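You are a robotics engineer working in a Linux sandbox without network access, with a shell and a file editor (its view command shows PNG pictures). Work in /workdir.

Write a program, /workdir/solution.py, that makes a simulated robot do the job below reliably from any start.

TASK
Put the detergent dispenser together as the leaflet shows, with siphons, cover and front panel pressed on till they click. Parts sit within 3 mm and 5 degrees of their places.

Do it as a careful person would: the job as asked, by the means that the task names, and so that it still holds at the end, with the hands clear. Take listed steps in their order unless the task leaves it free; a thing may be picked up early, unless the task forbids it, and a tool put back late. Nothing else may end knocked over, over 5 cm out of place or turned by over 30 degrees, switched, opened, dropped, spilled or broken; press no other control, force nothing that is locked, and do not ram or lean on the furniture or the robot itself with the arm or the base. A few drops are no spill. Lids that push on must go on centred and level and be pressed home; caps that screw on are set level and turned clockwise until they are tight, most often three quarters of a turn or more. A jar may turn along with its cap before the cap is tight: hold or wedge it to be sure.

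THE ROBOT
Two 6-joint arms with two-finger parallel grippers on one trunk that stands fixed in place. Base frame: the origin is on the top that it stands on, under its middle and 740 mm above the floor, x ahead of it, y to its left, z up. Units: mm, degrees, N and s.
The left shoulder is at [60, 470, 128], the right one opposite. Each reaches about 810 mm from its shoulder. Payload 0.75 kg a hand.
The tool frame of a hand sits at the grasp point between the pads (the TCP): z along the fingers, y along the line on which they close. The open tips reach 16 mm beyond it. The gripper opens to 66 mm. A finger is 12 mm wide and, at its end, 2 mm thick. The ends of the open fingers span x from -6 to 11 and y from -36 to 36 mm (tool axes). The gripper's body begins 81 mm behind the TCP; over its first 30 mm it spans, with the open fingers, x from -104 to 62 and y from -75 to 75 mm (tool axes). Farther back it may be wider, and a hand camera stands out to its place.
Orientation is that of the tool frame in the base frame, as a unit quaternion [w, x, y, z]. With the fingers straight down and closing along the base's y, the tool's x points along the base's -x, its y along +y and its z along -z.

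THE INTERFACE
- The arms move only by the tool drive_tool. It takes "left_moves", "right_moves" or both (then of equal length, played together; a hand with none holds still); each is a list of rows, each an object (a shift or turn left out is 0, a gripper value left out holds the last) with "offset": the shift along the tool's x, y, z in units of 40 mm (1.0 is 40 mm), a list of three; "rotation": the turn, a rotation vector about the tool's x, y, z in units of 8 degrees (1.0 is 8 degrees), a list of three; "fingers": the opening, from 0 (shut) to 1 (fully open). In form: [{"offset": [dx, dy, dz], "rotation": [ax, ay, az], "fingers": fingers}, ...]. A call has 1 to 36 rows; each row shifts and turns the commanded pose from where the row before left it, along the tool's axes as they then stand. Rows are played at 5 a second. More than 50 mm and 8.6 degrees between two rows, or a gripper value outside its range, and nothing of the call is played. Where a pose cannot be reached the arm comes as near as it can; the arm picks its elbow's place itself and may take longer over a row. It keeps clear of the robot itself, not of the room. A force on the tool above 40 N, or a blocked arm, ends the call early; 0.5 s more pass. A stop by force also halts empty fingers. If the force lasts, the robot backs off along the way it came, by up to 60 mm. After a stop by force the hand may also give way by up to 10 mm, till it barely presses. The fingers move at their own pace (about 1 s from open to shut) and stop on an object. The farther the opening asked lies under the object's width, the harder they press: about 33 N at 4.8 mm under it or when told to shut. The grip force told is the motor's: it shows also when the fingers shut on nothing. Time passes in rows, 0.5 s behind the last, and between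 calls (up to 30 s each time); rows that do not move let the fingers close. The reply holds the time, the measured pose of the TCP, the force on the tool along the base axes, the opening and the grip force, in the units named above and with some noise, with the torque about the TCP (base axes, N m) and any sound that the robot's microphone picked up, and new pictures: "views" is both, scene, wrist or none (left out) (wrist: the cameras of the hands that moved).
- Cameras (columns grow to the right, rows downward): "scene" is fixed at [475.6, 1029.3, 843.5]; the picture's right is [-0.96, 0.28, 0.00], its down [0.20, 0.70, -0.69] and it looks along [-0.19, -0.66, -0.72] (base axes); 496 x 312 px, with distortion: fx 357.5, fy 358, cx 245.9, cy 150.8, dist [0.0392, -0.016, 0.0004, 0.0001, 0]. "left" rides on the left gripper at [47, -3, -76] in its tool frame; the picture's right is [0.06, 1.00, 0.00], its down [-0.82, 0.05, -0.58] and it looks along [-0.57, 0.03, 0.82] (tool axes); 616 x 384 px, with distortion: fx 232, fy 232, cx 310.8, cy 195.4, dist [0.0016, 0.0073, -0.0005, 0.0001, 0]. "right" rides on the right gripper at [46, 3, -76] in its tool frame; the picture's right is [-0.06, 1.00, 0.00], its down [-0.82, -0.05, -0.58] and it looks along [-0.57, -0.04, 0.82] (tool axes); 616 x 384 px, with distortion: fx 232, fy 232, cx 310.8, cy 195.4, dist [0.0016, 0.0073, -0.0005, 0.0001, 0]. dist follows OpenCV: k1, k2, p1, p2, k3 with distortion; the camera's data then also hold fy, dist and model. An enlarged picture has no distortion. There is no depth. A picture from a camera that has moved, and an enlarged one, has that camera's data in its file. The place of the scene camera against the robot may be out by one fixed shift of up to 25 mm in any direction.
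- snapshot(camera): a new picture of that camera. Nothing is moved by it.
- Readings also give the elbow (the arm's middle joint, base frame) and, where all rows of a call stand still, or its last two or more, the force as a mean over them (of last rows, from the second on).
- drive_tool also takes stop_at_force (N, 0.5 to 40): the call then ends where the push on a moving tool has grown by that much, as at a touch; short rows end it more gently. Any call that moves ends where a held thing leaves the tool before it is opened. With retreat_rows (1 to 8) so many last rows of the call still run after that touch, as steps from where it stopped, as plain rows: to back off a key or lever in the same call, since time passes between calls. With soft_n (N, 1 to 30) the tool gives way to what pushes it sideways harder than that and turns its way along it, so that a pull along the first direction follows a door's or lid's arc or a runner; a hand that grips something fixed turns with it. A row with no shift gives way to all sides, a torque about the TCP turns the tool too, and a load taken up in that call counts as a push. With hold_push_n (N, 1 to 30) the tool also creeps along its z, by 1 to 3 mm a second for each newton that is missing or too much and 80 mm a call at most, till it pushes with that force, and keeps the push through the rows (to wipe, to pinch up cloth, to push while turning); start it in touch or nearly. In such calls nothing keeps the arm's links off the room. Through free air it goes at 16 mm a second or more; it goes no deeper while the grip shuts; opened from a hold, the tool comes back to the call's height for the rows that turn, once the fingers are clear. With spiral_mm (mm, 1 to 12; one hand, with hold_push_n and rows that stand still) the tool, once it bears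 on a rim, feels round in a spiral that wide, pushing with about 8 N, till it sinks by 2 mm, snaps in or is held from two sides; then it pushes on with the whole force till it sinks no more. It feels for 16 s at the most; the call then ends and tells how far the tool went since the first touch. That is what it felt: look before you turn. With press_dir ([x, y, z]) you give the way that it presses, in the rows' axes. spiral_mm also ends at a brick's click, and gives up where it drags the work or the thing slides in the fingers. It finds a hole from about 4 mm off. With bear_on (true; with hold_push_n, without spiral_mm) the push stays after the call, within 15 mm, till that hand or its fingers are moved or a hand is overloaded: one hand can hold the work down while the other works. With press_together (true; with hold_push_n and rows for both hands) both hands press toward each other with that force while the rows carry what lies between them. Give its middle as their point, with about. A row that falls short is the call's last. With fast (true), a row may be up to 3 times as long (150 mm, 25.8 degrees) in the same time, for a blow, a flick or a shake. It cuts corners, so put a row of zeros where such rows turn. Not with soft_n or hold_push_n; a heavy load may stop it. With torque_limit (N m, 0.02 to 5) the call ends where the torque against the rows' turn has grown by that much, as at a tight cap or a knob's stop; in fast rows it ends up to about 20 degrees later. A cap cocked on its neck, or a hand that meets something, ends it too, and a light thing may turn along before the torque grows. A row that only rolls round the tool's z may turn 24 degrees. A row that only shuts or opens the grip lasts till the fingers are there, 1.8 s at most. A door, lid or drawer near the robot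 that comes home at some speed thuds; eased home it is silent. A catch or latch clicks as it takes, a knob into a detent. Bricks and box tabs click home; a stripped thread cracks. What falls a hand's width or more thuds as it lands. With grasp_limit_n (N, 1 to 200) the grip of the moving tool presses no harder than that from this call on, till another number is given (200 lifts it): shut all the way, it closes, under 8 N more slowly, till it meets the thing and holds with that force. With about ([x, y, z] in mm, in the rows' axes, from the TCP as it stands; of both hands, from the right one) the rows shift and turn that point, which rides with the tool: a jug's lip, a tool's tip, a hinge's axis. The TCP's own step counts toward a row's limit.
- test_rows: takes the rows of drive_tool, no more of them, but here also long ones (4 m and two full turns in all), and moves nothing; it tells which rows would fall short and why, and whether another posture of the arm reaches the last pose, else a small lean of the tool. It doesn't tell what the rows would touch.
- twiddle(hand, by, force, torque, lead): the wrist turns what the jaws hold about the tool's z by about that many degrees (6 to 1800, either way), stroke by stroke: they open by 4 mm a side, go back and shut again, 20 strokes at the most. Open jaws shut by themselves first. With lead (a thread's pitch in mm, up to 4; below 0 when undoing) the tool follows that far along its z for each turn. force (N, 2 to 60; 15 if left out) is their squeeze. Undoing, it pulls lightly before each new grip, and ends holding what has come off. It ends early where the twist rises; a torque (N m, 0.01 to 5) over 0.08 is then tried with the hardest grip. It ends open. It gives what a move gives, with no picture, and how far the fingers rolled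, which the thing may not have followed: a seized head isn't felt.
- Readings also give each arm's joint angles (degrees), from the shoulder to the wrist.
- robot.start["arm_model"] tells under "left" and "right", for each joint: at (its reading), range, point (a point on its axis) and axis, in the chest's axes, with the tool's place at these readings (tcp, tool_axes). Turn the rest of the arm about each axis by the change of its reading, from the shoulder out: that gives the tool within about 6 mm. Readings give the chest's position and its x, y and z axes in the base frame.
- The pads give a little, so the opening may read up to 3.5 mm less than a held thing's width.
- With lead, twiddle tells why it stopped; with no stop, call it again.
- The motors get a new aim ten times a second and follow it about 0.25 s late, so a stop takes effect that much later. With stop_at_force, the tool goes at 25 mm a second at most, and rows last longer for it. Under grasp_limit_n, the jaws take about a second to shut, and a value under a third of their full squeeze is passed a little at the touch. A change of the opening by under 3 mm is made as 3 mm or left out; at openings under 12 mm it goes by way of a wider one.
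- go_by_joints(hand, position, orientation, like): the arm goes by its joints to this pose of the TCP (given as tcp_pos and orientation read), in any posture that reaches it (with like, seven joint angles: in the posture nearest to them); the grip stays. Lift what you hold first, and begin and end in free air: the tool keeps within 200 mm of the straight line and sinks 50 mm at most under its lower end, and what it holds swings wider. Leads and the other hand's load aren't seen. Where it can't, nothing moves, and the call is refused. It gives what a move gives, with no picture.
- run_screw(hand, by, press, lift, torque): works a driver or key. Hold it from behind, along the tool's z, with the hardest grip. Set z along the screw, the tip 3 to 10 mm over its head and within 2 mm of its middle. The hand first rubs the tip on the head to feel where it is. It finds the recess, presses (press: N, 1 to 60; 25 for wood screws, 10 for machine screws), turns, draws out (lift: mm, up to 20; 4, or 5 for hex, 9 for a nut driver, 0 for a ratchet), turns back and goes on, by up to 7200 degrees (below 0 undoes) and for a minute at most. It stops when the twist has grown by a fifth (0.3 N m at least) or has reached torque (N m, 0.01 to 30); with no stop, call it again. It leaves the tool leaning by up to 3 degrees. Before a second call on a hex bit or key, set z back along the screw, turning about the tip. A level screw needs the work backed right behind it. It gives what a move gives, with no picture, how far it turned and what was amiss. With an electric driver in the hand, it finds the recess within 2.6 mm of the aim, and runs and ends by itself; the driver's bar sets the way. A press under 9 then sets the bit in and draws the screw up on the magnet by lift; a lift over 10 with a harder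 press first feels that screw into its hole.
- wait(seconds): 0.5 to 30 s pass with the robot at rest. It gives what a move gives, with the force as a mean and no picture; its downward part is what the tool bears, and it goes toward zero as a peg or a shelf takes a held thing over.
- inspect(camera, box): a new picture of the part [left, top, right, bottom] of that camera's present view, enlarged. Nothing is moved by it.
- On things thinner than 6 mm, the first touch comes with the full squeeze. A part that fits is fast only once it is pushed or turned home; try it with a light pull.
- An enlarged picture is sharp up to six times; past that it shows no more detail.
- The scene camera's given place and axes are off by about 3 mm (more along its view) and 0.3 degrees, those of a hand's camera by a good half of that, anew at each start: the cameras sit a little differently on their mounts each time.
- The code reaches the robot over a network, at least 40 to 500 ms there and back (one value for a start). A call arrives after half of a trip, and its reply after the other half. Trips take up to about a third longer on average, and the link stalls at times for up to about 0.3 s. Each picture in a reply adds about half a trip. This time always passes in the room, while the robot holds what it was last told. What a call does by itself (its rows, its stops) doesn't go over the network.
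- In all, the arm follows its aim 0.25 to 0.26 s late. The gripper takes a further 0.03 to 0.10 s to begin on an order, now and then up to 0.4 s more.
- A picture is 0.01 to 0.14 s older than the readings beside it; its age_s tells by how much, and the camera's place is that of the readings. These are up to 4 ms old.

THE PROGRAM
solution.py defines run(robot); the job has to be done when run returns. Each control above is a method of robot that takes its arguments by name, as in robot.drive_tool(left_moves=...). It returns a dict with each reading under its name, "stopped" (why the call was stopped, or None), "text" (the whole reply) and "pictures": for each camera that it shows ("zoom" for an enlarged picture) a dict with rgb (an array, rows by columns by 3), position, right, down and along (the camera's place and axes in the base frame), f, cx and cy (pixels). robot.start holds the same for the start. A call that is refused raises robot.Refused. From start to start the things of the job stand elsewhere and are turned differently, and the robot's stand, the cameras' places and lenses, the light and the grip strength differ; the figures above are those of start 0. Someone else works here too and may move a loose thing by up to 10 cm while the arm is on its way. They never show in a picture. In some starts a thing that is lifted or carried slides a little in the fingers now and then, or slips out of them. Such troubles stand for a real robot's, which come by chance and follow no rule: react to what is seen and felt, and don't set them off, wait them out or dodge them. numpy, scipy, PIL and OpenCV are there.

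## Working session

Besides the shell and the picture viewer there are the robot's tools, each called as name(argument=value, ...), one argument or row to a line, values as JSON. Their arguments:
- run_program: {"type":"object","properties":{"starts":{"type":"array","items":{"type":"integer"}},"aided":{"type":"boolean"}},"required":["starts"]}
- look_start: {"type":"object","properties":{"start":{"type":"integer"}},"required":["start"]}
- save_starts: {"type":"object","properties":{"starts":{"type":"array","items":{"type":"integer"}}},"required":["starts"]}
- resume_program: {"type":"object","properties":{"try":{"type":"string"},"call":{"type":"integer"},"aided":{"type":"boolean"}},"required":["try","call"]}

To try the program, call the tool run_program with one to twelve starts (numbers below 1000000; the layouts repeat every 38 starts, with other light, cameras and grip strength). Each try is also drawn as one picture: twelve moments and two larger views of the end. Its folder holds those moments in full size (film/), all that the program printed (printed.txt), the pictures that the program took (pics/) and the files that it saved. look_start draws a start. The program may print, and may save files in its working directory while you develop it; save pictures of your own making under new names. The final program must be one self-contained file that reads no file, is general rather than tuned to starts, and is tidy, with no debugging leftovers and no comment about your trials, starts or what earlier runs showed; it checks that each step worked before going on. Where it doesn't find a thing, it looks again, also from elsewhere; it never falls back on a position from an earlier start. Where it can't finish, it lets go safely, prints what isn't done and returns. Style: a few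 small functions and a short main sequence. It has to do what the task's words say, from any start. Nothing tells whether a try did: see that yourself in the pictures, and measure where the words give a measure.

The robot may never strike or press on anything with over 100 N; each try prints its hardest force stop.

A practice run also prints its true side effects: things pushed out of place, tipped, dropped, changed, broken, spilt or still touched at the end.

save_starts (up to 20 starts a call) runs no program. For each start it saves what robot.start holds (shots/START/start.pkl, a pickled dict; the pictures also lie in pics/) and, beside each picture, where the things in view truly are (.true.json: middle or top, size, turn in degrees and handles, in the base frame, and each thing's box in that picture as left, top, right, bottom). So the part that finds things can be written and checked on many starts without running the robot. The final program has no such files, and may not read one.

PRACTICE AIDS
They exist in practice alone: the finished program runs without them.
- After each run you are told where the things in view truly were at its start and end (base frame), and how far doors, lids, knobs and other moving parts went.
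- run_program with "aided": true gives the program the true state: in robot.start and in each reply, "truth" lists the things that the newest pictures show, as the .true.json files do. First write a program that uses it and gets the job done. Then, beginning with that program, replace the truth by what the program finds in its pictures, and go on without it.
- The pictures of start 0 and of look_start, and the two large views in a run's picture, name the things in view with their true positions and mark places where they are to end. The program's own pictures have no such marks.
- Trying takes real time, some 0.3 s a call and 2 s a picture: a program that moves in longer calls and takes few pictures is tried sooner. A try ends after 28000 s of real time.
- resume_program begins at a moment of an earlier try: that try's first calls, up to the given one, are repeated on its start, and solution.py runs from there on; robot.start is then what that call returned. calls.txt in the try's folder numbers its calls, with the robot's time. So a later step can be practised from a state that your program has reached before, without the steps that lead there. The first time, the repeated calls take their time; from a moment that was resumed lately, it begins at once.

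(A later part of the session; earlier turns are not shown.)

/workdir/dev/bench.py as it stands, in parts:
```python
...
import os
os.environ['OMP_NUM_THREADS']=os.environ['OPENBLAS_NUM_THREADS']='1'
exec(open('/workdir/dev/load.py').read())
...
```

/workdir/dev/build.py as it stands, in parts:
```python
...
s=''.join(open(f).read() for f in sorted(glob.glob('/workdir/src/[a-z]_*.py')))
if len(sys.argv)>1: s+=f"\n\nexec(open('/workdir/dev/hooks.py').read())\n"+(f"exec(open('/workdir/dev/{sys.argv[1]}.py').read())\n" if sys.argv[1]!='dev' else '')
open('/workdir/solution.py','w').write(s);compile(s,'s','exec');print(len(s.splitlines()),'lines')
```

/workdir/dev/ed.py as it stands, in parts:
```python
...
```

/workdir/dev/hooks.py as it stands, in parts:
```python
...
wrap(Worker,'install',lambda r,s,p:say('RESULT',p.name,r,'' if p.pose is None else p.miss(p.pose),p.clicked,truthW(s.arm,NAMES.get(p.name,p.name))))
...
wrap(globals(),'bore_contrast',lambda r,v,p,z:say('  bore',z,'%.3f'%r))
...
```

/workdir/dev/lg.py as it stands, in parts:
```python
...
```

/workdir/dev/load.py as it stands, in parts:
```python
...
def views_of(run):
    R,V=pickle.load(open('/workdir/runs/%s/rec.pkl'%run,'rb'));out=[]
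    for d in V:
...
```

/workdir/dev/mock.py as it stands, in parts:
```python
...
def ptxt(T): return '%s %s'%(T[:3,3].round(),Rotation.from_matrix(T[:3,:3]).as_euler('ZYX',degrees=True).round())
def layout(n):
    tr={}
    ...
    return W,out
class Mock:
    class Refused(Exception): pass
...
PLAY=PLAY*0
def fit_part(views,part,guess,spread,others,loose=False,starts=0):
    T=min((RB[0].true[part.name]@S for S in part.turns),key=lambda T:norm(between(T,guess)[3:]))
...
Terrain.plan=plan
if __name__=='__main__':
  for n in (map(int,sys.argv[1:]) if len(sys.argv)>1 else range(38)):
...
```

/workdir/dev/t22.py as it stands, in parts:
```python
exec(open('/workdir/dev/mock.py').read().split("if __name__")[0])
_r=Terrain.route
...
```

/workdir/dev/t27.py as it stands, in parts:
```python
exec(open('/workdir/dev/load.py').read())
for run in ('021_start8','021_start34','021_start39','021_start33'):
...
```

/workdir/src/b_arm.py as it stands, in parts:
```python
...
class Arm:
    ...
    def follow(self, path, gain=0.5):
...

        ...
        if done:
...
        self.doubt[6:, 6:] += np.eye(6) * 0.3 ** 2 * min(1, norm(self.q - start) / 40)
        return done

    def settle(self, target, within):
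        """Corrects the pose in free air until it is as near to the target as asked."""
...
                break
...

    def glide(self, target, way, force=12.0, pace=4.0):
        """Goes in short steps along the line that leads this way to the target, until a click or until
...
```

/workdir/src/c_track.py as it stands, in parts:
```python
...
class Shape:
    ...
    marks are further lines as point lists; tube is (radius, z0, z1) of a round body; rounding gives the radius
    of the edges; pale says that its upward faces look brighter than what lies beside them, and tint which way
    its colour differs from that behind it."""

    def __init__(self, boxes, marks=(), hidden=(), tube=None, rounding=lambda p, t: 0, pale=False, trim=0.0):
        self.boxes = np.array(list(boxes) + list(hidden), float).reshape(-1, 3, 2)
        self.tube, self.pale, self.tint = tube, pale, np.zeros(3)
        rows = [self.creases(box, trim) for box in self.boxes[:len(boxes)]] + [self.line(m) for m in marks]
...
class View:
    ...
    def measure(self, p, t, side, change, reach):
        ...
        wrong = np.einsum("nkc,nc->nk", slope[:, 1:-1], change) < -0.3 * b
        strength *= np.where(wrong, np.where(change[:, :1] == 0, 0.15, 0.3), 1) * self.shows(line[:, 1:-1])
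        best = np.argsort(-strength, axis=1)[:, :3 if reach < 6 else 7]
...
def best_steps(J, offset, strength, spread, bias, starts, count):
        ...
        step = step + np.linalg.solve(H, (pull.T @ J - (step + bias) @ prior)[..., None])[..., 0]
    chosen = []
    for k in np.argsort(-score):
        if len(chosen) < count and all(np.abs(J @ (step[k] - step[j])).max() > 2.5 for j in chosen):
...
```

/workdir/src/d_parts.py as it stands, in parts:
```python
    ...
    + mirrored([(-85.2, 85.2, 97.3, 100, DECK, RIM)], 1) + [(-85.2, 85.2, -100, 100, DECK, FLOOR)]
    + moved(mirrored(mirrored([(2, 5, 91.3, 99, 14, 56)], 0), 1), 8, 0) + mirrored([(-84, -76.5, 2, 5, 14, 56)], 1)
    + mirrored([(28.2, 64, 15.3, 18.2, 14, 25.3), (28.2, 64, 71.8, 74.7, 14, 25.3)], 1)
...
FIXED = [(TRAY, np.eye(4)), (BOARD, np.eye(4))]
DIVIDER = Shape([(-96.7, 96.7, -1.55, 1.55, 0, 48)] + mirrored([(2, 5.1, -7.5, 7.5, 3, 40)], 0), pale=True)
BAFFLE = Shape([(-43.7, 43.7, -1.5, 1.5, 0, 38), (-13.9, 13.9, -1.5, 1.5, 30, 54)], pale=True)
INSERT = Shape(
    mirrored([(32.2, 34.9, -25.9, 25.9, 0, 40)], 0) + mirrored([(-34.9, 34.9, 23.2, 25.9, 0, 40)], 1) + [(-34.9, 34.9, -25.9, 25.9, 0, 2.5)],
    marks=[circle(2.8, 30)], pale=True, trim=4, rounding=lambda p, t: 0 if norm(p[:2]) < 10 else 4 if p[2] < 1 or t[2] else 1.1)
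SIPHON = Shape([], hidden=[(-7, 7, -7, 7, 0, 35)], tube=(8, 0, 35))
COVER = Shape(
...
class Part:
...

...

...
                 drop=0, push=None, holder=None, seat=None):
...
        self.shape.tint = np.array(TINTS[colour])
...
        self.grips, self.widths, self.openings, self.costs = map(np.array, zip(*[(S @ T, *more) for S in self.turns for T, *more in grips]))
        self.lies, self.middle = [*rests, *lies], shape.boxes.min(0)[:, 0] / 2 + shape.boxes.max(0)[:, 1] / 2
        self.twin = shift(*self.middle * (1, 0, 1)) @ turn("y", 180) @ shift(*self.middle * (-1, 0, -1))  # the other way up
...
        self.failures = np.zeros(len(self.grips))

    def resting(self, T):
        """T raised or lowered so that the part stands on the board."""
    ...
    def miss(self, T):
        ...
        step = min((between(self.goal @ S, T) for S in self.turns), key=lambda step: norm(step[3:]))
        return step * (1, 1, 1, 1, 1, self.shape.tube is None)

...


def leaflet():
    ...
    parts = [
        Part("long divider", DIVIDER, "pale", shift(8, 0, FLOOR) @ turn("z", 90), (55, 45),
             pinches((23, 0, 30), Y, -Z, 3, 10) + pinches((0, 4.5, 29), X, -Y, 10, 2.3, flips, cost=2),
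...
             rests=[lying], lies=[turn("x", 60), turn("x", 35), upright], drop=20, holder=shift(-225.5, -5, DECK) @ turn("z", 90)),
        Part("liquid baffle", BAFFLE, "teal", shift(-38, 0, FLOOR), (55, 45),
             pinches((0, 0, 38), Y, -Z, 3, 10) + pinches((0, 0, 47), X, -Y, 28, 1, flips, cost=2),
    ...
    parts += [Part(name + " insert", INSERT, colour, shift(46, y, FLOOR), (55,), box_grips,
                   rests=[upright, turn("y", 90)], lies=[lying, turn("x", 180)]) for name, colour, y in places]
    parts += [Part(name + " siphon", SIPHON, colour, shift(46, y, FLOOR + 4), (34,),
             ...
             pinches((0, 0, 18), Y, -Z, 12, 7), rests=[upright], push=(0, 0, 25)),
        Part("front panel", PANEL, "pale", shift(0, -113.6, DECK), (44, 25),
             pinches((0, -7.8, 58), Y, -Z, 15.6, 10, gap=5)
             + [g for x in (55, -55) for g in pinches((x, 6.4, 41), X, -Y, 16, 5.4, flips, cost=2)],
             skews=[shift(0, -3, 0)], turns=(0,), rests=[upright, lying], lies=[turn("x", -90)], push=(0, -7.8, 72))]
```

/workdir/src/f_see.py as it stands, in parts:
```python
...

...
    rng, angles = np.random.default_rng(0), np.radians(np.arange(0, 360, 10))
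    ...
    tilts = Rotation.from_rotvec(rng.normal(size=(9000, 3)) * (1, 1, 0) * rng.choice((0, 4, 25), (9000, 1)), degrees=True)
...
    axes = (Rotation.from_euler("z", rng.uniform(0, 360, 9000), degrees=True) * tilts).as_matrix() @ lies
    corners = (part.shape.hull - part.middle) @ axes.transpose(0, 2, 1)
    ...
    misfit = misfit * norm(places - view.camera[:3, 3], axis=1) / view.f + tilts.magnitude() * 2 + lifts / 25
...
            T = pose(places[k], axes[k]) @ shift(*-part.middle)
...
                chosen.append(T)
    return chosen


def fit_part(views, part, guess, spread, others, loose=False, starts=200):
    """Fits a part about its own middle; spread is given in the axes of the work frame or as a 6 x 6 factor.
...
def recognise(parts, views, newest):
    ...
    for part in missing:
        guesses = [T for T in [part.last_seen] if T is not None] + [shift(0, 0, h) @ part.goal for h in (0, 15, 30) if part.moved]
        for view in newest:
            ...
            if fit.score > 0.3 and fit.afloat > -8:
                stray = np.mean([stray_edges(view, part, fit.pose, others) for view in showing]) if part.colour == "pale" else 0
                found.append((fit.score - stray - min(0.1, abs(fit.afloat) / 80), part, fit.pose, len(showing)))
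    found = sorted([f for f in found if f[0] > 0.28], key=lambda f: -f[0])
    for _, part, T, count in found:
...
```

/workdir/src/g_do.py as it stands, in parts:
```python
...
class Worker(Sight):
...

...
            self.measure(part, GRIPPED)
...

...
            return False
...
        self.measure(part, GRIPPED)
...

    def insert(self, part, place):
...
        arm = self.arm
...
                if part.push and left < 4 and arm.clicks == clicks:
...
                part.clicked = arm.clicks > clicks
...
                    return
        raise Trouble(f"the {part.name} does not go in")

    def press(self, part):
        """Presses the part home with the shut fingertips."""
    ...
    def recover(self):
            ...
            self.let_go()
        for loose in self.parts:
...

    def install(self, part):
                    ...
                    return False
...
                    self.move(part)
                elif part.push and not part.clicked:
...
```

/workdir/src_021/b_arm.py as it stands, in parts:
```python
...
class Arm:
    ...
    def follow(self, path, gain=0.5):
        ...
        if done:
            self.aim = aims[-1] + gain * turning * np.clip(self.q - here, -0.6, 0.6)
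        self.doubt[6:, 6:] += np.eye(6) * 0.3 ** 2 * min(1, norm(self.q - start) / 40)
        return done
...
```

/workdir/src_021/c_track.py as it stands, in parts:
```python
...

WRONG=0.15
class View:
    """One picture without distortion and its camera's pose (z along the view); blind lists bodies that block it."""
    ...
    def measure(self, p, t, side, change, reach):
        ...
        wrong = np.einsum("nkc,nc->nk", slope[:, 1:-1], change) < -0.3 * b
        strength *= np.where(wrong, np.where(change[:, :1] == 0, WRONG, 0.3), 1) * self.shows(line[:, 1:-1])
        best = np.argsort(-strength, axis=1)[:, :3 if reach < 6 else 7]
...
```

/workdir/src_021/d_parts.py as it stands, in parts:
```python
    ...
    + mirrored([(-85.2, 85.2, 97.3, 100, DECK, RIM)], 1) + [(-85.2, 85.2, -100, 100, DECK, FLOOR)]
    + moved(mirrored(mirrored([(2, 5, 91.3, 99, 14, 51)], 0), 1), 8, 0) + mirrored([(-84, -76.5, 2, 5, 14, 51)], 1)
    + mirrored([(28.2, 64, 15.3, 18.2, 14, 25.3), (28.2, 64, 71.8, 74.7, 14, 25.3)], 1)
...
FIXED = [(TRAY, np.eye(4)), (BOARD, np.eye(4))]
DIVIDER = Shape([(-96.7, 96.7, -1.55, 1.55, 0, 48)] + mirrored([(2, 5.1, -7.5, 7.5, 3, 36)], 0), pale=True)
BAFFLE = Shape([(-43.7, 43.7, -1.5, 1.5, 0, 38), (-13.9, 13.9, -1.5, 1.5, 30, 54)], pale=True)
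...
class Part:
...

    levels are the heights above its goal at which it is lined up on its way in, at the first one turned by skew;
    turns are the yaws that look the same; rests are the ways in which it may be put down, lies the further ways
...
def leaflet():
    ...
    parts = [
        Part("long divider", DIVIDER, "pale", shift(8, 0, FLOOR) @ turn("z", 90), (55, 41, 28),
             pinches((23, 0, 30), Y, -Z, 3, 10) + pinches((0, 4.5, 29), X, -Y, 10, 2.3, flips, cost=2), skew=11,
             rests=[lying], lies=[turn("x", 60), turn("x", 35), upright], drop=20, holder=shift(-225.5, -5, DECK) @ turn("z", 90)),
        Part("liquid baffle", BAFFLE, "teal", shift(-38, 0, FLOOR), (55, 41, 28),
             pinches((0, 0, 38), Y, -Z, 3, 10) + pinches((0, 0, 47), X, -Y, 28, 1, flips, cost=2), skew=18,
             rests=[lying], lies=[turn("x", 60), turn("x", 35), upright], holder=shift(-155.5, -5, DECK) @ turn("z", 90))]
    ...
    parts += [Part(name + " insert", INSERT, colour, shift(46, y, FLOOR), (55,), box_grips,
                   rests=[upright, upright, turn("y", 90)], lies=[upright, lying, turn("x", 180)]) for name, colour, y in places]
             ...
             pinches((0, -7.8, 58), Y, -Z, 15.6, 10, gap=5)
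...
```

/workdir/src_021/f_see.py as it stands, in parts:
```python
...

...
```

```bash
cd /workdir; cp -r src src_021; cat > dev/x2.py <<'EOF'
exec(open('/workdir/dev/ed.py').read())
sub('c_','WRONG=0.15\n','')
sub('c_','WRONG, 0.3','0.15, 0.3')
# arm
sub('b_','''            self.aim = aims[-1] + gain * turning * np.clip(self.q - here, -0.6, 0.6)
''','''            miss = self.q - here
            self.aim = aims[-1] + gain * turning * miss.clip(-0.6, 0.6) + (gain > 0) * 0.8 * (miss - miss.clip(-0.9, 0.9))
''')
span('b_','    def settle(','    def glide(','''    def settle(self, target, within):
        """Corrects the pose in free air until it is as near to the target as asked."""
        for tries in range(9):
            miss = norm(between(self.tool, target) * (1, 1, 0.4, 1.2, 1.2, 1.6))
            if miss < within or tries == 8 or not self.follow([self.joints(target)], 0.3):
                break
        if miss > within + 2.5:
            raise Trouble("the hand does not get to where it is sent")

''')
# parts
sub('d_','(2, 5, 91.3, 99, 14, 51)','(2, 5, 91.3, 99, 14, 56)')
sub('d_','(-84, -76.5, 2, 5, 14, 51)','(-84, -76.5, 2, 5, 14, 56)')
sub('d_','(2, 5.1, -7.5, 7.5, 3, 36)','(2, 5.1, -7.5, 7.5, 3, 40)')
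span('d_','    levels are the heights','    def resting(','''    It is lined up at the first of its levels (heights above its goal), offset by one of its skews to gain room, and
    set straight at the second. turns are the yaws that look the same; rests are the ways in which it may be put down,
    lies the further ways in which it may be found; it may be let go drop mm above its goal; push is where it is
    pressed till it clicks; seat is the part that it sits on."""

    def __init__(self, name, shape, colour, goal, levels, grips, skews=(np.eye(4),), turns=(0, 180), rests=(), lies=(),
                 drop=0, push=None, holder=None, seat=None):
        self.name, self.shape, self.colour, self.goal, self.levels, self.skews = name, copy.copy(shape), colour, goal, levels, skews
        self.shape.tint = np.array(TINTS[colour])
        self.turns, self.rests, self.drop, self.push, self.seat = [turn("z", a) for a in turns], rests, drop, push, seat
        self.grips, self.widths, self.openings, self.costs = map(np.array, zip(*[(S @ T, *more) for S in self.turns for T, *more in grips]))
        self.lies, self.middle = [*rests, *lies], shape.boxes.min(0)[:, 0] / 2 + shape.boxes.max(0)[:, 1] / 2
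        self.twin = shift(*self.middle * (1, 0, 1)) @ turn("y", 180) @ shift(*self.middle * (-1, 0, -1))  # the other way up
        self.pose, self.last_seen, self.sure, self.moved, self.clicked, self.done = None, holder, False, False, False, False
        self.failures = np.zeros(len(self.grips))

''')
sub('d_','''        return step * (1, 1, 1, 1, 1, self.shape.tube is None)
''','''        return step * (1, 1, 1, 1, 1, self.shape.tube is None)

    def in_line(self, T):
        """Whether the part, lying so, is straight at or over its goal."""
        miss = self.miss(T)
        return norm(miss[:2]) < 2.6 and norm(miss[3:]) < 4.5 and abs(miss[5]) * np.ptp(self.shape.corners) < 400
''')
sub('d_','turn("z", 90), (55, 41, 28),','turn("z", 90), (55, 45),')
sub('d_','flips, cost=2), skew=11,','flips, cost=2),\n             skews=[turn("z", 11), turn("z", -11)],')
sub('d_','FLOOR), (55, 41, 28),','FLOOR), (55, 45),')
sub('d_','flips, cost=2), skew=18,','flips, cost=2),\n             skews=[turn("z", 18), turn("z", -18)],')
sub('d_','rests=[upright, upright, turn("y", 90)], lies=[upright, lying, turn("x", 180)]','rests=[upright, turn("y", 90)], lies=[lying, turn("x", 180)]')
sub('d_','shift(0, -114, DECK), (44,),','shift(0, -113.6, DECK), (44, 25),')
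sub('d_','turns=(0,), rests=[upright, lying]','skews=[shift(0, -3, 0)], turns=(0,), rests=[upright, lying]')
# seeing
sub('f_','def part_guesses(view, blob, cut, part, count=4):\n    """Poses in which the part would have about this outline, the likeliest first."""','def part_guesses(view, blob, cut, part):\n    """Poses in which the part would have about this outline: the two likeliest for each way in which it may lie."""')
sub('f_','''    lies = np.array(part.lies)[rng.integers(len(part.lies), size=9000), :3, :3]
''','''    kinds = rng.integers(len(part.lies), size=9000)
    lies = np.array(part.lies)[kinds, :3, :3]
''')
span('f_','    chosen = []\n    for k in np.argsort(misfit)[:300]','def fit_part','''    chosen, order = [], np.argsort(misfit)
    order = order[misfit[order] < 2 + 0.04 * np.ptp(part.shape.corners)]
    for kind in range(len(part.lies)):
        enough = len(chosen) + 2
        for k in order[kinds[order] == kind][:100]:
            T = pose(places[k], axes[k]) @ shift(*-part.middle)
            if len(chosen) < enough and not any(part.alike(T, other) for other in chosen):
                chosen.append(T)
    return chosen


''')
sub('f_','[T for T in [part.holder] if T is not None]','[T for T in [part.last_seen] if T is not None]')
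# doing
span('g_','    def line_up(','    def press(','''    def line_up(self, part, place, aside):
        """Brings the held part to this pose in free air, looking at it twice."""
        self.travel(shift(0, 0, 6) @ place @ inv(self.hold))
        for T, within in ((place, 1.2), (aside @ place, 0.7)):
            self.measure(part, GRIPPED)
            self.arm.settle(T @ inv(self.hold), within)

    def enter(self, part, mouth, skew):
        """Lowers the held part into the mouth of its place and sets it straight there; returns whether it then is."""
        arm, hold = self.arm, self.hold
        if arm.glide(mouth @ skew @ inv(hold), -Z) > 2:
            return False
        arm.follow([arm.joints(mouth @ inv(hold))], 0)
        self.measure(part, GRIPPED)
        straight, self.hold = part.in_line(part.pose), hold
        return straight

    def insert(self, part, place):
        """Lowers the held part into its place; where it catches, it is lifted and lined up anew."""
        arm = self.arm
        entry, *mouths = (shift(0, 0, level + part.goal[2, 3] - place[2, 3]) @ place for level in part.levels)
        skew = max(part.skews, key=lambda S: arm.freedom(entry @ S @ inv(self.hold)))
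        for misses in range(7):
            aside, clicks = shift(*0.25 * misses * np.array([np.cos(2.4 * misses), np.sin(2.4 * misses), 0])), arm.clicks
            self.line_up(part, entry @ skew, aside)
            if all(self.enter(part, aside @ mouth, skew) for mouth in mouths):
                home = aside @ place @ inv(self.hold)
                left = arm.glide(shift(0, 0, -4) @ home, -Z) - 4
                if part.push and left < 4 and arm.clicks == clicks:
                    left = arm.glide(shift(0, 0, -8) @ home, -Z, STRONGEST + min(misses, 3) * 2, 1.5) - 8
                part.clicked = arm.clicks > clicks
                if part.clicked or (left < 2.5 and (not part.push or misses > 1)):
                    return
        raise Trouble(f"the {part.name} does not go in")

''')
sub('g_','''        for loose in self.parts:
            loose.pose = loose.pose if loose.done else None
''','''        for loose in self.parts:
            if not loose.done and loose.pose is not None:
                loose.pose, loose.last_seen = None, loose.pose
''')
sub('g_','''                miss = part.miss(part.pose)
                if norm(miss[:2]) > 2.6 or norm(miss[3:]) > 4.5 or miss[2] > (4 if part.push else 2.3):
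''','''                if not part.in_line(part.pose) or part.miss(part.pose)[2] > (4 if part.push else 2.3):
''')
sub('/workdir/dev/hooks.py',"wrap(Worker,'line_up',lambda r,*a:r>2 and say('  PUSHED %.1f'%r))","wrap(Worker,'enter',lambda r,*a:r or say('  PUSHED: not entered'))")
EOF
python3 dev/x2.py; python3 dev/build.py dev
cat > dev/rtest.py <<'EOF'
# replays the first search of recorded runs against the layout's truth
import os
os.environ['OMP_NUM_THREADS']=os.environ['OPENBLAS_NUM_THREADS']='1'
exec(open('/workdir/dev/load.py').read());cv2.setNumThreads(1)
_m=open('/workdir/dev/mock.py').read();exec(_m[_m.index('def layout'):_m.index('class Mock')])
from multiprocessing import Pool
def one(run):
    n=int(run.split('start')[1])%38;true=layout(n)[1]
    V=[v for v in views_of(run) if v.survey];V=[v for v in V if v.call<45];P=leaflet();t=time.time();out=[]
    for k in range(0,len(V),2):
        if any(p.pose is None for p in P): recognise(P,V[:k+2],V[k:k+2])
    for p in P:
        if p.pose is None: out.append('MISSING '+p.name);continue
        T=true[p.name];d=norm(apply(T,p.middle)-apply(p.pose,p.middle));a=abs(np.degrees(np.arccos(np.clip(abs(T[2,2]) if p.shape.tube else T[2,2],-1,1))-np.arccos(np.clip(abs(p.pose[2,2]) if p.shape.tube else p.pose[2,2],-1,1))))
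        if d>3.5 or a>6: out.append('%s d%.0f a%.0f'%(p.name,d,a))
    return '%s %d views %.0fs %s'%(run,len(V),time.time()-t,'; '.join(out))
if __name__=='__main__':
    runs=[os.path.basename(r) for a in sys.argv[1:] for r in sorted(glob.glob('/workdir/runs/%s*'%a)) if os.path.exists(r+'/rec.pkl')]
    for r in Pool(2).imap(one,runs): print(r,flush=True)
EOF
python3 dev/rtest.py 017 018 019 020 021
```

```text
1202 lines
017_start1 0 views 0s MISSING long divider; MISSING liquid baffle; MISSING bleach insert; MISSING softener insert; MISSING bleach siphon; MISSING softener siphon; MISSING cover; MISSING front panel
017_start10 0 views 0s MISSING long divider; MISSING liquid baffle; MISSING bleach insert; MISSING softener insert; MISSING bleach siphon; MISSING softener siphon; MISSING cover; MISSING front panel
017_start13 0 views 0s MISSING long divider; MISSING liquid baffle; MISSING bleach insert; MISSING softener insert; MISSING bleach siphon; MISSING softener siphon; MISSING cover; MISSING front panel
017_start2 0 views 0s MISSING long divider; MISSING liquid baffle; MISSING bleach insert; MISSING softener insert; MISSING bleach siphon; MISSING softener siphon; MISSING cover; MISSING front panel
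017_start24 0 views 0s MISSING long divider; MISSING liquid baffle; MISSING bleach insert; MISSING softener insert; MISSING bleach siphon; MISSING softener siphon; MISSING cover; MISSING front panel
017_start27 0 views 0s MISSING long divider; MISSING liquid baffle; MISSING bleach insert; MISSING softener insert; MISSING bleach siphon; MISSING softener siphon; MISSING cover; MISSING front panel
017_start31 0 views 0s MISSING long divider; MISSING liquid baffle; MISSING bleach insert; MISSING softener insert; MISSING bleach siphon; MISSING softener siphon; MISSING cover; MISSING front panel
017_start34 0 views 0s MISSING long divider; MISSING liquid baffle; MISSING bleach insert; MISSING softener insert; MISSING bleach siphon; MISSING softener siphon; MISSING cover; MISSING front panel
018_start10 6 views 12s MISSING softener insert
018_start20 4 views 12s softener insert d2 a177
018_start24 4 views 13s bleach insert d3 a175; bleach siphon d10 a38
018_start25 4 views 12s softener insert d2 a176
018_start27 4 views 13s softener insert d2 a179
018_start31 6 views 12s long divider d25 a14; MISSING softener insert
018_start34 6 views 13s bleach insert d2 a179
018_start39 4 views 12s softener insert d4 a175; bleach siphon d3 a8
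019_start20 4 views 12s softener insert d2 a177
019_start31 6 views 13s long divider d21 a11; bleach insert d1 a177; softener siphon d3 a7
019_start34 4 views 13s bleach insert d3 a179
019_start39 4 views 12s bleach siphon d3 a8; MISSING front panel
020_start20 4 views 13s softener insert d2 a176
020_start31 6 views 14s softener siphon d3 a7
020_start34 4 views 15s bleach insert d2 a179
020_start39 6 views 15s 
021_start33 6 views 13s bleach insert d1 a178
021_start34 4 views 14s bleach insert d2 a179
021_start39 4 views 15s softener insert d3 a176; bleach siphon d3 a7
021_start8 4 views 15s softener insert d4 a174
```

```bash
cd /workdir; cat > dev/t28.py <<'EOF'
import os
os.environ['OMP_NUM_THREADS']=os.environ['OPENBLAS_NUM_THREADS']='1'
exec(open('/workdir/dev/load.py').read());cv2.setNumThreads(1)
_m=open('/workdir/dev/mock.py').read();exec(_m[_m.index('def layout'):_m.index('class Mock')])
from multiprocessing import Pool
def one(run):
    n=int(run.split('start')[1])%38;true=layout(n)[1]
    V=[v for v in views_of(run) if v.survey][:2];P=leaflet();out=[]
    for part in P[2:4]:
        res={}
        for view in V:
            for patch in patches(view,part.colour,[]):
                for T in part_guesses(view,*patch,part):
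                    showing=[v for v in V if v.shows(v.project(apply(T,part.shape.cloud(10)))).mean()>.6]
                    f=fit_part(showing,part,T,np.array([7,7,7,6,6,4.]),FIXED,loose=True,starts=40)
                    if f.score>.2 and f.afloat>-8:
                        st=np.mean([stray_edges(v,part,f.pose,FIXED) for v in showing]);k='up' if f.pose[2,2]>.9 else 'dn' if f.pose[2,2]<-.9 else 'sd'
                        res.setdefault(k,[]).append((f.score,st,f.seen,len(showing)))
        out.append('%s %s '%(run,part.colour[:3])+' | '.join('%s %.2f st%.2f n%d v%d'%(k,*max(res[k])) for k in ('up','dn','sd') if k in res))
    return '\n'.join(out)
if __name__=='__main__':
    runs=[os.path.basename(r) for a in sys.argv[1:] for r in sorted(glob.glob('/workdir/runs/%s*'%a)) if os.path.exists(r+'/rec.pkl')]
    for r in Pool(2).imap(one,runs): print(r,flush=True)
EOF
python3 dev/t28.py 018 021
```

```text
018_start10 yel up 0.64 st0.38 n673 v2 | dn 0.60 st0.74 n583 v2 | sd 0.40 st0.81 n497 v2
018_start10 blu up 0.59 st0.29 n418 v1 | dn 0.55 st0.82 n359 v1 | sd 0.51 st0.69 n333 v1
018_start20 yel up 0.74 st0.36 n591 v2 | dn 0.74 st0.59 n457 v2 | sd 0.42 st0.66 n524 v2
018_start20 blu up 0.66 st0.30 n633 v2 | dn 0.65 st0.47 n552 v2 | sd 0.64 st1.46 n220 v1
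018_start24 yel up 0.66 st0.42 n638 v2 | dn 0.69 st0.73 n535 v2 | sd 0.42 st0.80 n647 v2
018_start24 blu up 0.60 st0.25 n712 v2 | dn 0.52 st0.46 n635 v2 | sd 0.38 st0.49 n634 v2
018_start25 yel up 0.76 st0.38 n669 v2 | dn 0.73 st0.62 n476 v2 | sd 0.46 st0.80 n614 v2
018_start25 blu up 0.66 st0.33 n709 v2 | dn 0.63 st0.51 n503 v2 | sd 0.59 st0.73 n544 v2
018_start27 yel up 0.65 st0.35 n692 v2 | dn 0.55 st0.65 n581 v2 | sd 0.42 st0.53 n577 v2
018_start27 blu up 0.55 st0.26 n589 v2 | dn 0.62 st0.54 n466 v2 | sd 0.46 st0.64 n450 v2
018_start31 yel up 0.61 st0.32 n701 v2 | dn 0.62 st0.52 n493 v2 | sd 0.49 st0.60 n498 v2
018_start31 blu up 0.53 st0.26 n449 v1 | dn 0.64 st0.53 n320 v1 | sd 0.56 st0.40 n323 v1
018_start34 yel up 0.52 st0.36 n652 v2 | dn 0.72 st0.61 n477 v2 | sd 0.54 st0.80 n504 v2
018_start34 blu up 0.53 st0.28 n669 v2 | dn 0.53 st0.68 n480 v2 | sd 0.48 st1.04 n436 v2
018_start39 yel up 0.66 st0.37 n700 v2 | dn 0.56 st0.66 n580 v2 | sd 0.36 st0.83 n623 v2
018_start39 blu up 0.57 st0.30 n660 v2 | dn 0.69 st0.61 n288 v1 | sd 0.43 st0.68 n392 v2
021_start33 yel up 0.64 st0.44 n710 v2 | dn 0.74 st0.66 n482 v2 | sd 0.54 st0.75 n434 v2
021_start33 blu up 0.64 st0.34 n727 v2 | dn 0.58 st0.62 n509 v2 | sd 0.42 st0.64 n493 v2
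021_start34 yel up 0.51 st0.38 n653 v2 | dn 0.71 st0.65 n476 v2 | sd 0.54 st0.82 n482 v2
021_start34 blu up 0.54 st0.32 n671 v2 | dn 0.54 st0.80 n543 v2 | sd 0.42 st0.73 n524 v2
021_start39 yel up 0.65 st0.42 n699 v2 | dn 0.48 st0.87 n544 v2 | sd 0.37 st0.80 n461 v2
021_start39 blu up 0.56 st0.27 n673 v2 | dn 0.67 st0.59 n288 v1 | sd 0.45 st0.59 n389 v2
021_start8 yel up 0.66 st0.45 n611 v2 | dn 0.64 st0.94 n527 v2 | sd 0.48 st0.88 n529 v2
021_start8 blu up 0.56 st0.36 n668 v2 | dn 0.61 st0.67 n489 v2 | sd 0.40 st0.75 n423 v2
```

```bash
cd /workdir; cat > dev/x2.py <<'EOF'
exec(open('/workdir/dev/ed.py').read())
sub('c_','''    of the edges; pale says that its upward faces look brighter than what lies beside them, and tint which way
    its colour differs from that behind it."""

    def __init__(self, boxes, marks=(), hidden=(), tube=None, rounding=lambda p, t: 0, pale=False, trim=0.0):''','''    of the edges; pale says that its upward faces look brighter than what lies beside them, and tint which way
    its colour differs from that behind it; clutter is the share of further edges that it shows."""

    def __init__(self, boxes, marks=(), hidden=(), tube=None, rounding=lambda p, t: 0, pale=False, trim=0.0, clutter=0.0):''')
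sub('c_','self.tube, self.pale, self.tint = tube, pale, np.zeros(3)','self.tube, self.pale, self.tint, self.clutter = tube, pale, np.zeros(3), clutter')
sub('d_','pale=True, trim=4, rounding','pale=True, trim=4, clutter=0.33,\n    rounding')
sub('d_','tube=(8, 0, 35))','tube=(8, 0, 35), clutter=np.inf)')
sub('f_','''                stray = np.mean([stray_edges(view, part, fit.pose, others) for view in showing]) if part.colour == "pale" else 0
                found.append((fit.score - stray - min(0.1, abs(fit.afloat) / 80), part, fit.pose, len(showing)))
''','''                stray = np.mean([stray_edges(view, part, fit.pose, others) for view in showing]) - part.shape.clutter
                odd = min(0.1, abs(fit.afloat) / 80) + 0.1 * (fit.pose[2, 2] < -0.8)
                found.append((fit.score - max(0, stray) - odd, part, fit.pose, len(showing)))
''')
EOF
python3 dev/x2.py; python3 dev/rtest.py 018 019 020 021; python3 dev/lg.py 019 31 FOUND | head -1;  python3 dev/lg.py 020 31 FOUND | head -1
```

```text
018_start10 6 views 14s liquid baffle d3 a6; MISSING softener insert
018_start20 4 views 14s liquid baffle d2 a6
018_start24 4 views 15s liquid baffle d24 a40; bleach siphon d10 a38
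018_start25 4 views 13s MISSING liquid baffle
018_start27 4 views 16s MISSING liquid baffle
018_start31 6 views 15s long divider d25 a14; MISSING liquid baffle; MISSING softener insert
018_start34 6 views 15s liquid baffle d1 a11; bleach insert d3 a7
018_start39 4 views 15s liquid baffle d20 a25; bleach siphon d3 a8
019_start20 4 views 15s liquid baffle d3 a6
019_start31 6 views 16s long divider d21 a11; MISSING liquid baffle; softener siphon d3 a7
019_start34 4 views 16s liquid baffle d1 a11
019_start39 4 views 14s MISSING liquid baffle; bleach siphon d3 a8; MISSING front panel
020_start20 4 views 15s 
020_start31 6 views 17s MISSING liquid baffle; softener siphon d3 a7
020_start34 4 views 16s liquid baffle d24 a47
020_start39 6 views 17s MISSING liquid baffle
021_start33 6 views 17s MISSING liquid baffle
021_start34 4 views 16s liquid baffle d24 a47; bleach insert d4 a6
021_start39 4 views 15s liquid baffle d26 a43; bleach siphon d3 a7
021_start8 4 views 16s 
24 FOUND divider [-225.7 -11.1 27.1] [89.9 9.2 0.7] mid [-225.4 -7.2 50.8] truth (([-224.9, -5.2, 35]), -45.0, 0, [11.0, 59.0])
24 FOUND divider [-225.7 -10.5 26.1] [89.9 8.4 0.8] mid [-225.4 -7 49.9] truth (([-224.9, -5.2, 35]), -45.0, 0, [11.0, 59.0])
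```

```bash
cd /workdir; cat > dev/x2.py <<'EOF'
exec(open('/workdir/dev/ed.py').read())
sub('d_','(-13.9, 13.9, -1.5, 1.5, 30, 54)], pale=True)','(-13.9, 13.9, -1.5, 1.5, 30, 54)], pale=True, clutter=np.inf)')
EOF
python3 dev/x2.py; cat > dev/t29.py <<'EOF'
exec(open('/workdir/dev/load.py').read())
V=[v for v in views_of('019_start31') if v.survey and v.call<45];P=leaflet();p=P[0]
ims=[]
for v in V[2:]:
    ims.append(overlay(v,[(p.shape,p.last_seen)]+FIXED))
montage(ims,2)
T=p.last_seen
for k in (4,6):
    showing=[view for view in V[:k] if view.shows(view.project(apply(T, p.shape.cloud(10)))).mean() > 0.6][-4:]
    f=fit_part(showing,p,T,np.array([7,7,7,6,6,4.]),FIXED,loose=True,starts=40);print(len(showing),f.score,ptxt(f.pose),[stray_edges(v,p,f.pose,FIXED) for v in showing])
    f=fit_part(showing,p,T,np.array([2,2,1,1,1,1.]),FIXED,loose=True,starts=40);print(len(showing),f.score,ptxt(f.pose),[stray_edges(v,p,f.pose,FIXED) for v in showing])
EOF
python3 dev/t29.py
```

```text
0 -1.2 [-225.5   -5.    11.4] [90.  0.  0.] []
0 -1.2 [-225.5   -5.    11.4] [90.  0.  0.] []
2 0.5154120917479763 [-225.4   -5.1   11.4] [89.8 -0.   0.1] [np.float64(0.047619047619047616), np.float64(0.017015706806282723)]
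2 0.5480799560992632 [-225.3   -5.1   11.4] [89.8 -0.1 -0.1] [np.float64(0.03615960099750624), np.float64(0.01683937823834197)]
```

View /workdir/dev/m.png

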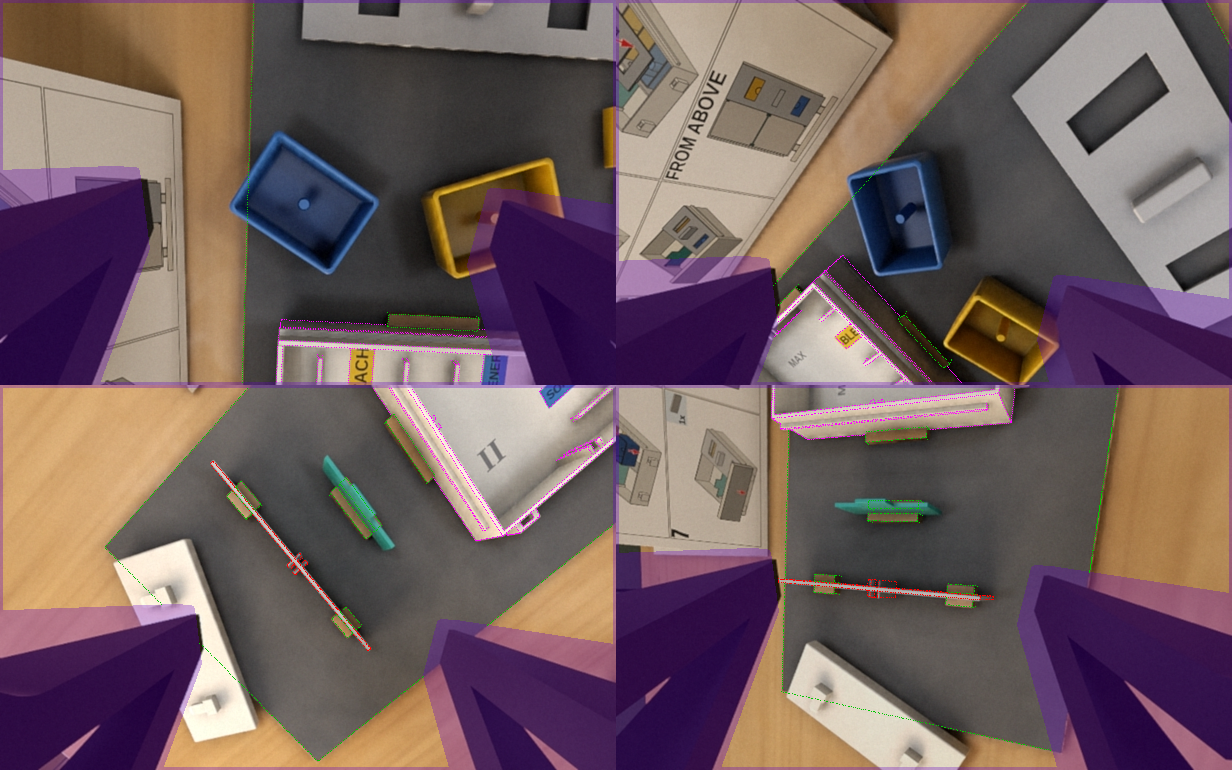

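```bash
cd /workdir; cat > dev/x2.py <<'EOF'
exec(open('/workdir/dev/ed.py').read())
sub('f_','+ 0.1 * (fit.pose[2, 2] < -0.8)','+ 0.1 * (fit.pose[2, 2] < -0.8) - 0.08 * (T is part.last_seen)')
EOF
python3 dev/x2.py; python3 dev/rtest.py 018 019 020 021 | awk 'NF>4'; python3 dev/build.py dev; (python3 dev/mock.py 0 1 2 4 8 13 | grep -v "put together" | uniq | head -20)
```

```text
018_start10 6 views 16s MISSING softener insert
018_start24 4 views 16s bleach siphon d10 a38
018_start31 6 views 14s MISSING softener insert
018_start34 6 views 15s bleach insert d3 a7
018_start39 4 views 15s bleach siphon d3 a8
019_start31 6 views 17s softener siphon d3 a7
019_start39 4 views 14s bleach siphon d3 a8; MISSING front panel
020_start31 6 views 17s softener siphon d3 a7
021_start34 4 views 16s bleach insert d4 a6
021_start39 4 views 15s bleach siphon d3 a7
1204 lines
    ld21* lb0* bi1* si0* bs60* ss9 ss41* cc0* fp26 fp0* 262 calls 8s
    ld16* lb0* bi0* si0* bs13 bs41* ss7 ss13 ss41* cc0* fp7 fp13 fp0* 341 calls 11s
    ld3 ld17* lb0* bi1* si0* bs20* ss81* cc0* fp27 fp0* 265 calls 6s
    ld21* lb0* bi1* si1* bs101* ss8 ss41* cc0* fp0* 237 calls 7s
    ld3 ld17* lb0* bi1* si0* bs1* ss3 ss8 ss41* cc0* fp26 fp0* 311 calls 9s
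    ld17* lb0* bi1* si0* bs20* ss81* cc1* fp0* 221 calls 5s
```

run_program(
  starts=[39,33,40,48,51,43,45,62],
  aided=true,
)

```text
start 39: the program ran to its end; ended at 698 s after 353 calls; force stops 0; side effects: none; picture: runs/022_start39/film.png
truly, at the start (base frame, mm): long divider middle [466.0, 362.0, 28.0], turned 135.0 degrees; liquid baffle middle [465.0, 331.0, 38.0], turned -45.0 degrees; softener insert middle [283.0, 42.0, 31.0], turned -135.0 degrees; bleach insert middle [197.0, 98.0, 31.0], turned -40.0 degrees; softener siphon middle [185.0, 204.0, 19.0], turned 158.0 degrees; bleach siphon middle [129.0, 132.0, 19.0], turned -147.0 degrees; insert cover middle [148.0, 14.0, 24.0], turned -135.0 degrees; front panel middle [625.0, 469.0, 22.0], turned 136.0 degrees; detergent dispenser middle [356.0, 224.0, 37.0], turned -135.0 degrees; grey work board middle [343.0, 237.0, 12.0], turned -135.0 degrees
truly, at the end (base frame, mm): long divider middle [356.0, 213.0, 39.0], turned -45.0 degrees; liquid baffle middle [389.0, 246.0, 42.0], turned 45.0 degrees; softener insert middle [300.0, 218.0, 35.0], turned -135.0 degrees; bleach insert middle [362.0, 154.0, 35.0], turned -135.0 degrees; softener siphon middle [185.0, 204.0, 19.0], turned 158.0 degrees; bleach siphon middle [362.0, 154.0, 37.0], turned 130.0 degrees; insert cover middle [149.0, 14.0, 24.0], turned -135.0 degrees; front panel middle [626.0, 469.0, 22.0], turned 135.0 degrees; detergent dispenser middle [357.0, 223.0, 37.0], turned -135.0 degrees; grey work board middle [343.0, 237.0, 12.0], turned -135.0 degrees; yellow t-shirt middle [-162.0, -115.0, 26.0], its own corners (two of the hem, then the upper outer ends) [[-155.0, -133.0, 1.0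], [-138.0, -68.0, 1.0], [-127.0, -27.0, 5.0], [-166.0, -214.0, 1.0]], the middle of its top edge [-81.0, -34.0, 1.0], 24% lying open; dispenser leaflet middle [546.0, 53.0, 133.0], turned -133.0 degrees
softener siphon: there is no clear way for the hand; looking again
softener siphon: there is no clear way for the hand; looking again
softener siphon: there is no clear way for the hand; looking again
softener siphon: there is no clear way for the hand; looking again
softener siphon: there is no clear way for the hand; looking again
softener siphon: there is no clear way for the hand; looking again
softener siphon: there is no clear way for the hand; looking again
softener siphon: there is no clear way for the hand; looking again
softener siphon: there is no clear way for the hand; looking again
softener siphon: there is no clear way for the hand; looking again
softener siphon: there is no clear way for the hand; looking again
softener siphon: there is no clear way for the hand; looking again
softener siphon: there is no clear way for the hand; looking again
softener siphon: there is no clear way for the hand; looking again
softener siphon: there is no clear way for the hand; looking again
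softener siphon: there is no clear way for the hand; looking again
Not done: softener siphon, cover, front panel

start 33: the program ran to its end; ended at 1280 s after 603 calls; force stops 0; side effects: none; picture: runs/022_start33/film.png
truly, at the start (base frame, mm): long divider middle [516.0, 382.0, 35.0], turned -45.0 degrees; liquid baffle middle [467.0, 332.0, 38.0], turned -45.0 degrees; softener insert middle [279.0, 60.0, 31.0], turned 60.0 degrees; bleach insert middle [228.0, 133.0, 31.0], turned -37.0 degrees; softener siphon middle [192.0, 190.0, 19.0], turned -94.0 degrees; bleach siphon middle [131.0, 125.0, 19.0], turned -162.0 degrees; insert cover middle [148.0, 14.0, 24.0], turned -135.0 degrees; front panel middle [616.0, 458.0, 25.0], turned 155.0 degrees; detergent dispenser middle [356.0, 224.0, 37.0], turned -135.0 degrees; grey work board middle [343.0, 237.0, 12.0], turned -135.0 degrees
truly, at the end (base frame, mm): long divider middle [356.0, 212.0, 39.0], turned -45.0 degrees; liquid baffle middle [389.0, 245.0, 42.0], turned 45.0 degrees; softener insert middle [299.0, 217.0, 35.0], turned 45.0 degrees; bleach insert middle [362.0, 153.0, 35.0], turned -135.0 degrees; softener siphon middle [299.0, 217.0, 37.0], turned 132.0 degrees; bleach siphon middle [362.0, 153.0, 37.0], turned 131.0 degrees; insert cover middle [329.0, 186.0, 71.0], turned -135.0 degrees; front panel middle [280.0, 299.0, 48.0], turned -135.0 degrees; detergent dispenser middle [357.0, 222.0, 37.0], turned -135.0 degrees; grey work board middle [343.0, 236.0, 12.0], turned -135.0 degrees; dispenser leaflet middle [550.0, 66.0, 133.0], turned -135.0 degrees
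The dispenser is put together.

start 40: the program ran to its end; ended at 959 s after 515 calls; force stops 0; side effects: none; picture: runs/022_start40/film.png
truly, at the start (base frame, mm): long divider middle [447.0, 301.0, 19.0], turned 136.0 degrees; liquid baffle middle [467.0, 332.0, 38.0], turned -45.0 degrees; softener insert middle [301.0, 17.0, 31.0], turned -45.0 degrees; bleach insert middle [193.0, 101.0, 31.0], turned 172.0 degrees; softener siphon middle [173.0, 194.0, 29.0], turned -135.0 degrees; bleach siphon middle [131.0, 152.0, 29.0], turned -135.0 degrees; insert cover middle [148.0, 14.0, 24.0], turned -135.0 degrees; front panel middle [564.0, 420.0, 25.0], turned 32.0 degrees; detergent dispenser middle [356.0, 224.0, 37.0], turned -135.0 degrees; grey work board middle [343.0, 237.0, 12.0], turned -135.0 degrees
truly, at the end (base frame, mm): long divider middle [356.0, 212.0, 39.0], turned 135.0 degrees; liquid baffle middle [388.0, 245.0, 42.0], turned -135.0 degrees; softener insert middle [298.0, 216.0, 35.0], turned 45.0 degrees; bleach insert middle [361.0, 152.0, 35.0], turned 45.0 degrees; softener siphon middle [298.0, 216.0, 37.0], turned -58.0 degrees; bleach siphon middle [361.0, 152.0, 37.0], turned -119.0 degrees; insert cover middle [329.0, 186.0, 71.0], turned 45.0 degrees; front panel middle [280.0, 300.0, 48.0], turned -135.0 degrees; detergent dispenser middle [357.0, 223.0, 37.0], turned -135.0 degrees; grey work board middle [343.0, 237.0, 12.0], turned -135.0 degrees; dispenser leaflet middle [560.0, 54.0, 133.0], turned -134.0 degrees
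The dispenser is put together.

start 48: the simulator could not run this start; take another

start 51: the simulator could not run this start; take another

start 43: the program ran to its end; ended at 1072 s after 522 calls; force stops 0; side effects: none; picture: runs/022_start43/film.png
truly, at the start (base frame, mm): long divider middle [516.0, 382.0, 35.0], turned -45.0 degrees; liquid baffle middle [467.0, 332.0, 38.0], turned -45.0 degrees; softener insert middle [276.0, 22.0, 31.0], turned 168.0 degrees; bleach insert middle [219.0, 106.0, 31.0], turned -135.0 degrees; softener siphon middle [182.0, 184.0, 19.0], turned -143.0 degrees; bleach siphon middle [131.0, 152.0, 29.0], turned -135.0 degrees; insert cover middle [148.0, 14.0, 24.0], turned -135.0 degrees; front panel middle [568.0, 434.0, 47.0], turned 135.0 degrees; detergent dispenser middle [356.0, 224.0, 37.0], turned -135.0 degrees; grey work board middle [343.0, 237.0, 12.0], turned -135.0 degrees
truly, at the end (base frame, mm): long divider middle [356.0, 212.0, 39.0], turned -45.0 degrees; liquid baffle middle [389.0, 245.0, 42.0], turned 45.0 degrees; softener insert middle [298.0, 217.0, 35.0], turned -135.0 degrees; bleach insert middle [362.0, 153.0, 35.0], turned -135.0 degrees; softener siphon middle [298.0, 217.0, 37.0], turned 142.0 degrees; bleach siphon middle [362.0, 153.0, 37.0], turned -106.0 degrees; insert cover middle [329.0, 186.0, 71.0], turned 45.0 degrees; front panel middle [280.0, 300.0, 48.0], turned -135.0 degrees; detergent dispenser middle [357.0, 223.0, 37.0], turned -135.0 degrees; grey work board middle [343.0, 237.0, 12.0], turned -135.0 degrees; dispenser leaflet middle [529.0, 32.0, 133.0], turned -132.0 degrees
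The dispenser is put together.

start 45: the program ran to its end; ended at 1142 s after 627 calls; force stops 0; side effects: none; picture: runs/022_start45/film.png
truly, at the start (base frame, mm): long divider middle [516.0, 382.0, 35.0], turned -45.0 degrees; liquid baffle middle [467.0, 332.0, 38.0], turned -45.0 degrees; softener insert middle [283.0, 42.0, 31.0], turned -135.0 degrees; bleach insert middle [214.0, 116.0, 31.0], turned -168.0 degrees; softener siphon middle [184.0, 180.0, 19.0], turned -91.0 degrees; bleach siphon middle [152.0, 153.0, 19.0], turned 77.0 degrees; insert cover middle [148.0, 14.0, 24.0], turned -135.0 degrees; front panel middle [584.0, 475.0, 25.0], turned 130.0 degrees; detergent dispenser middle [356.0, 224.0, 37.0], turned -135.0 degrees; grey work board middle [343.0, 237.0, 12.0], turned -135.0 degrees
truly, at the end (base frame, mm): long divider middle [356.0, 213.0, 39.0], turned -45.0 degrees; liquid baffle middle [389.0, 245.0, 42.0], turned 45.0 degrees; softener insert middle [299.0, 218.0, 35.0], turned -135.0 degrees; bleach insert middle [362.0, 155.0, 35.0], turned 45.0 degrees; softener siphon middle [299.0, 218.0, 37.0], turned -175.0 degrees; bleach siphon middle [362.0, 155.0, 37.0], turned 157.0 degrees; insert cover middle [329.0, 186.0, 71.0], turned 45.0 degrees; front panel middle [280.0, 300.0, 48.0], turned -135.0 degrees; detergent dispenser middle [357.0, 223.0, 37.0], turned -135.0 degrees; grey work board middle [343.0, 237.0, 12.0], turned -135.0 degrees; dispenser leaflet middle [520.0, 10.0, 133.0], turned -136.0 degrees
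The dispenser is put together.

start 62: the simulator could not run this start; take another
```

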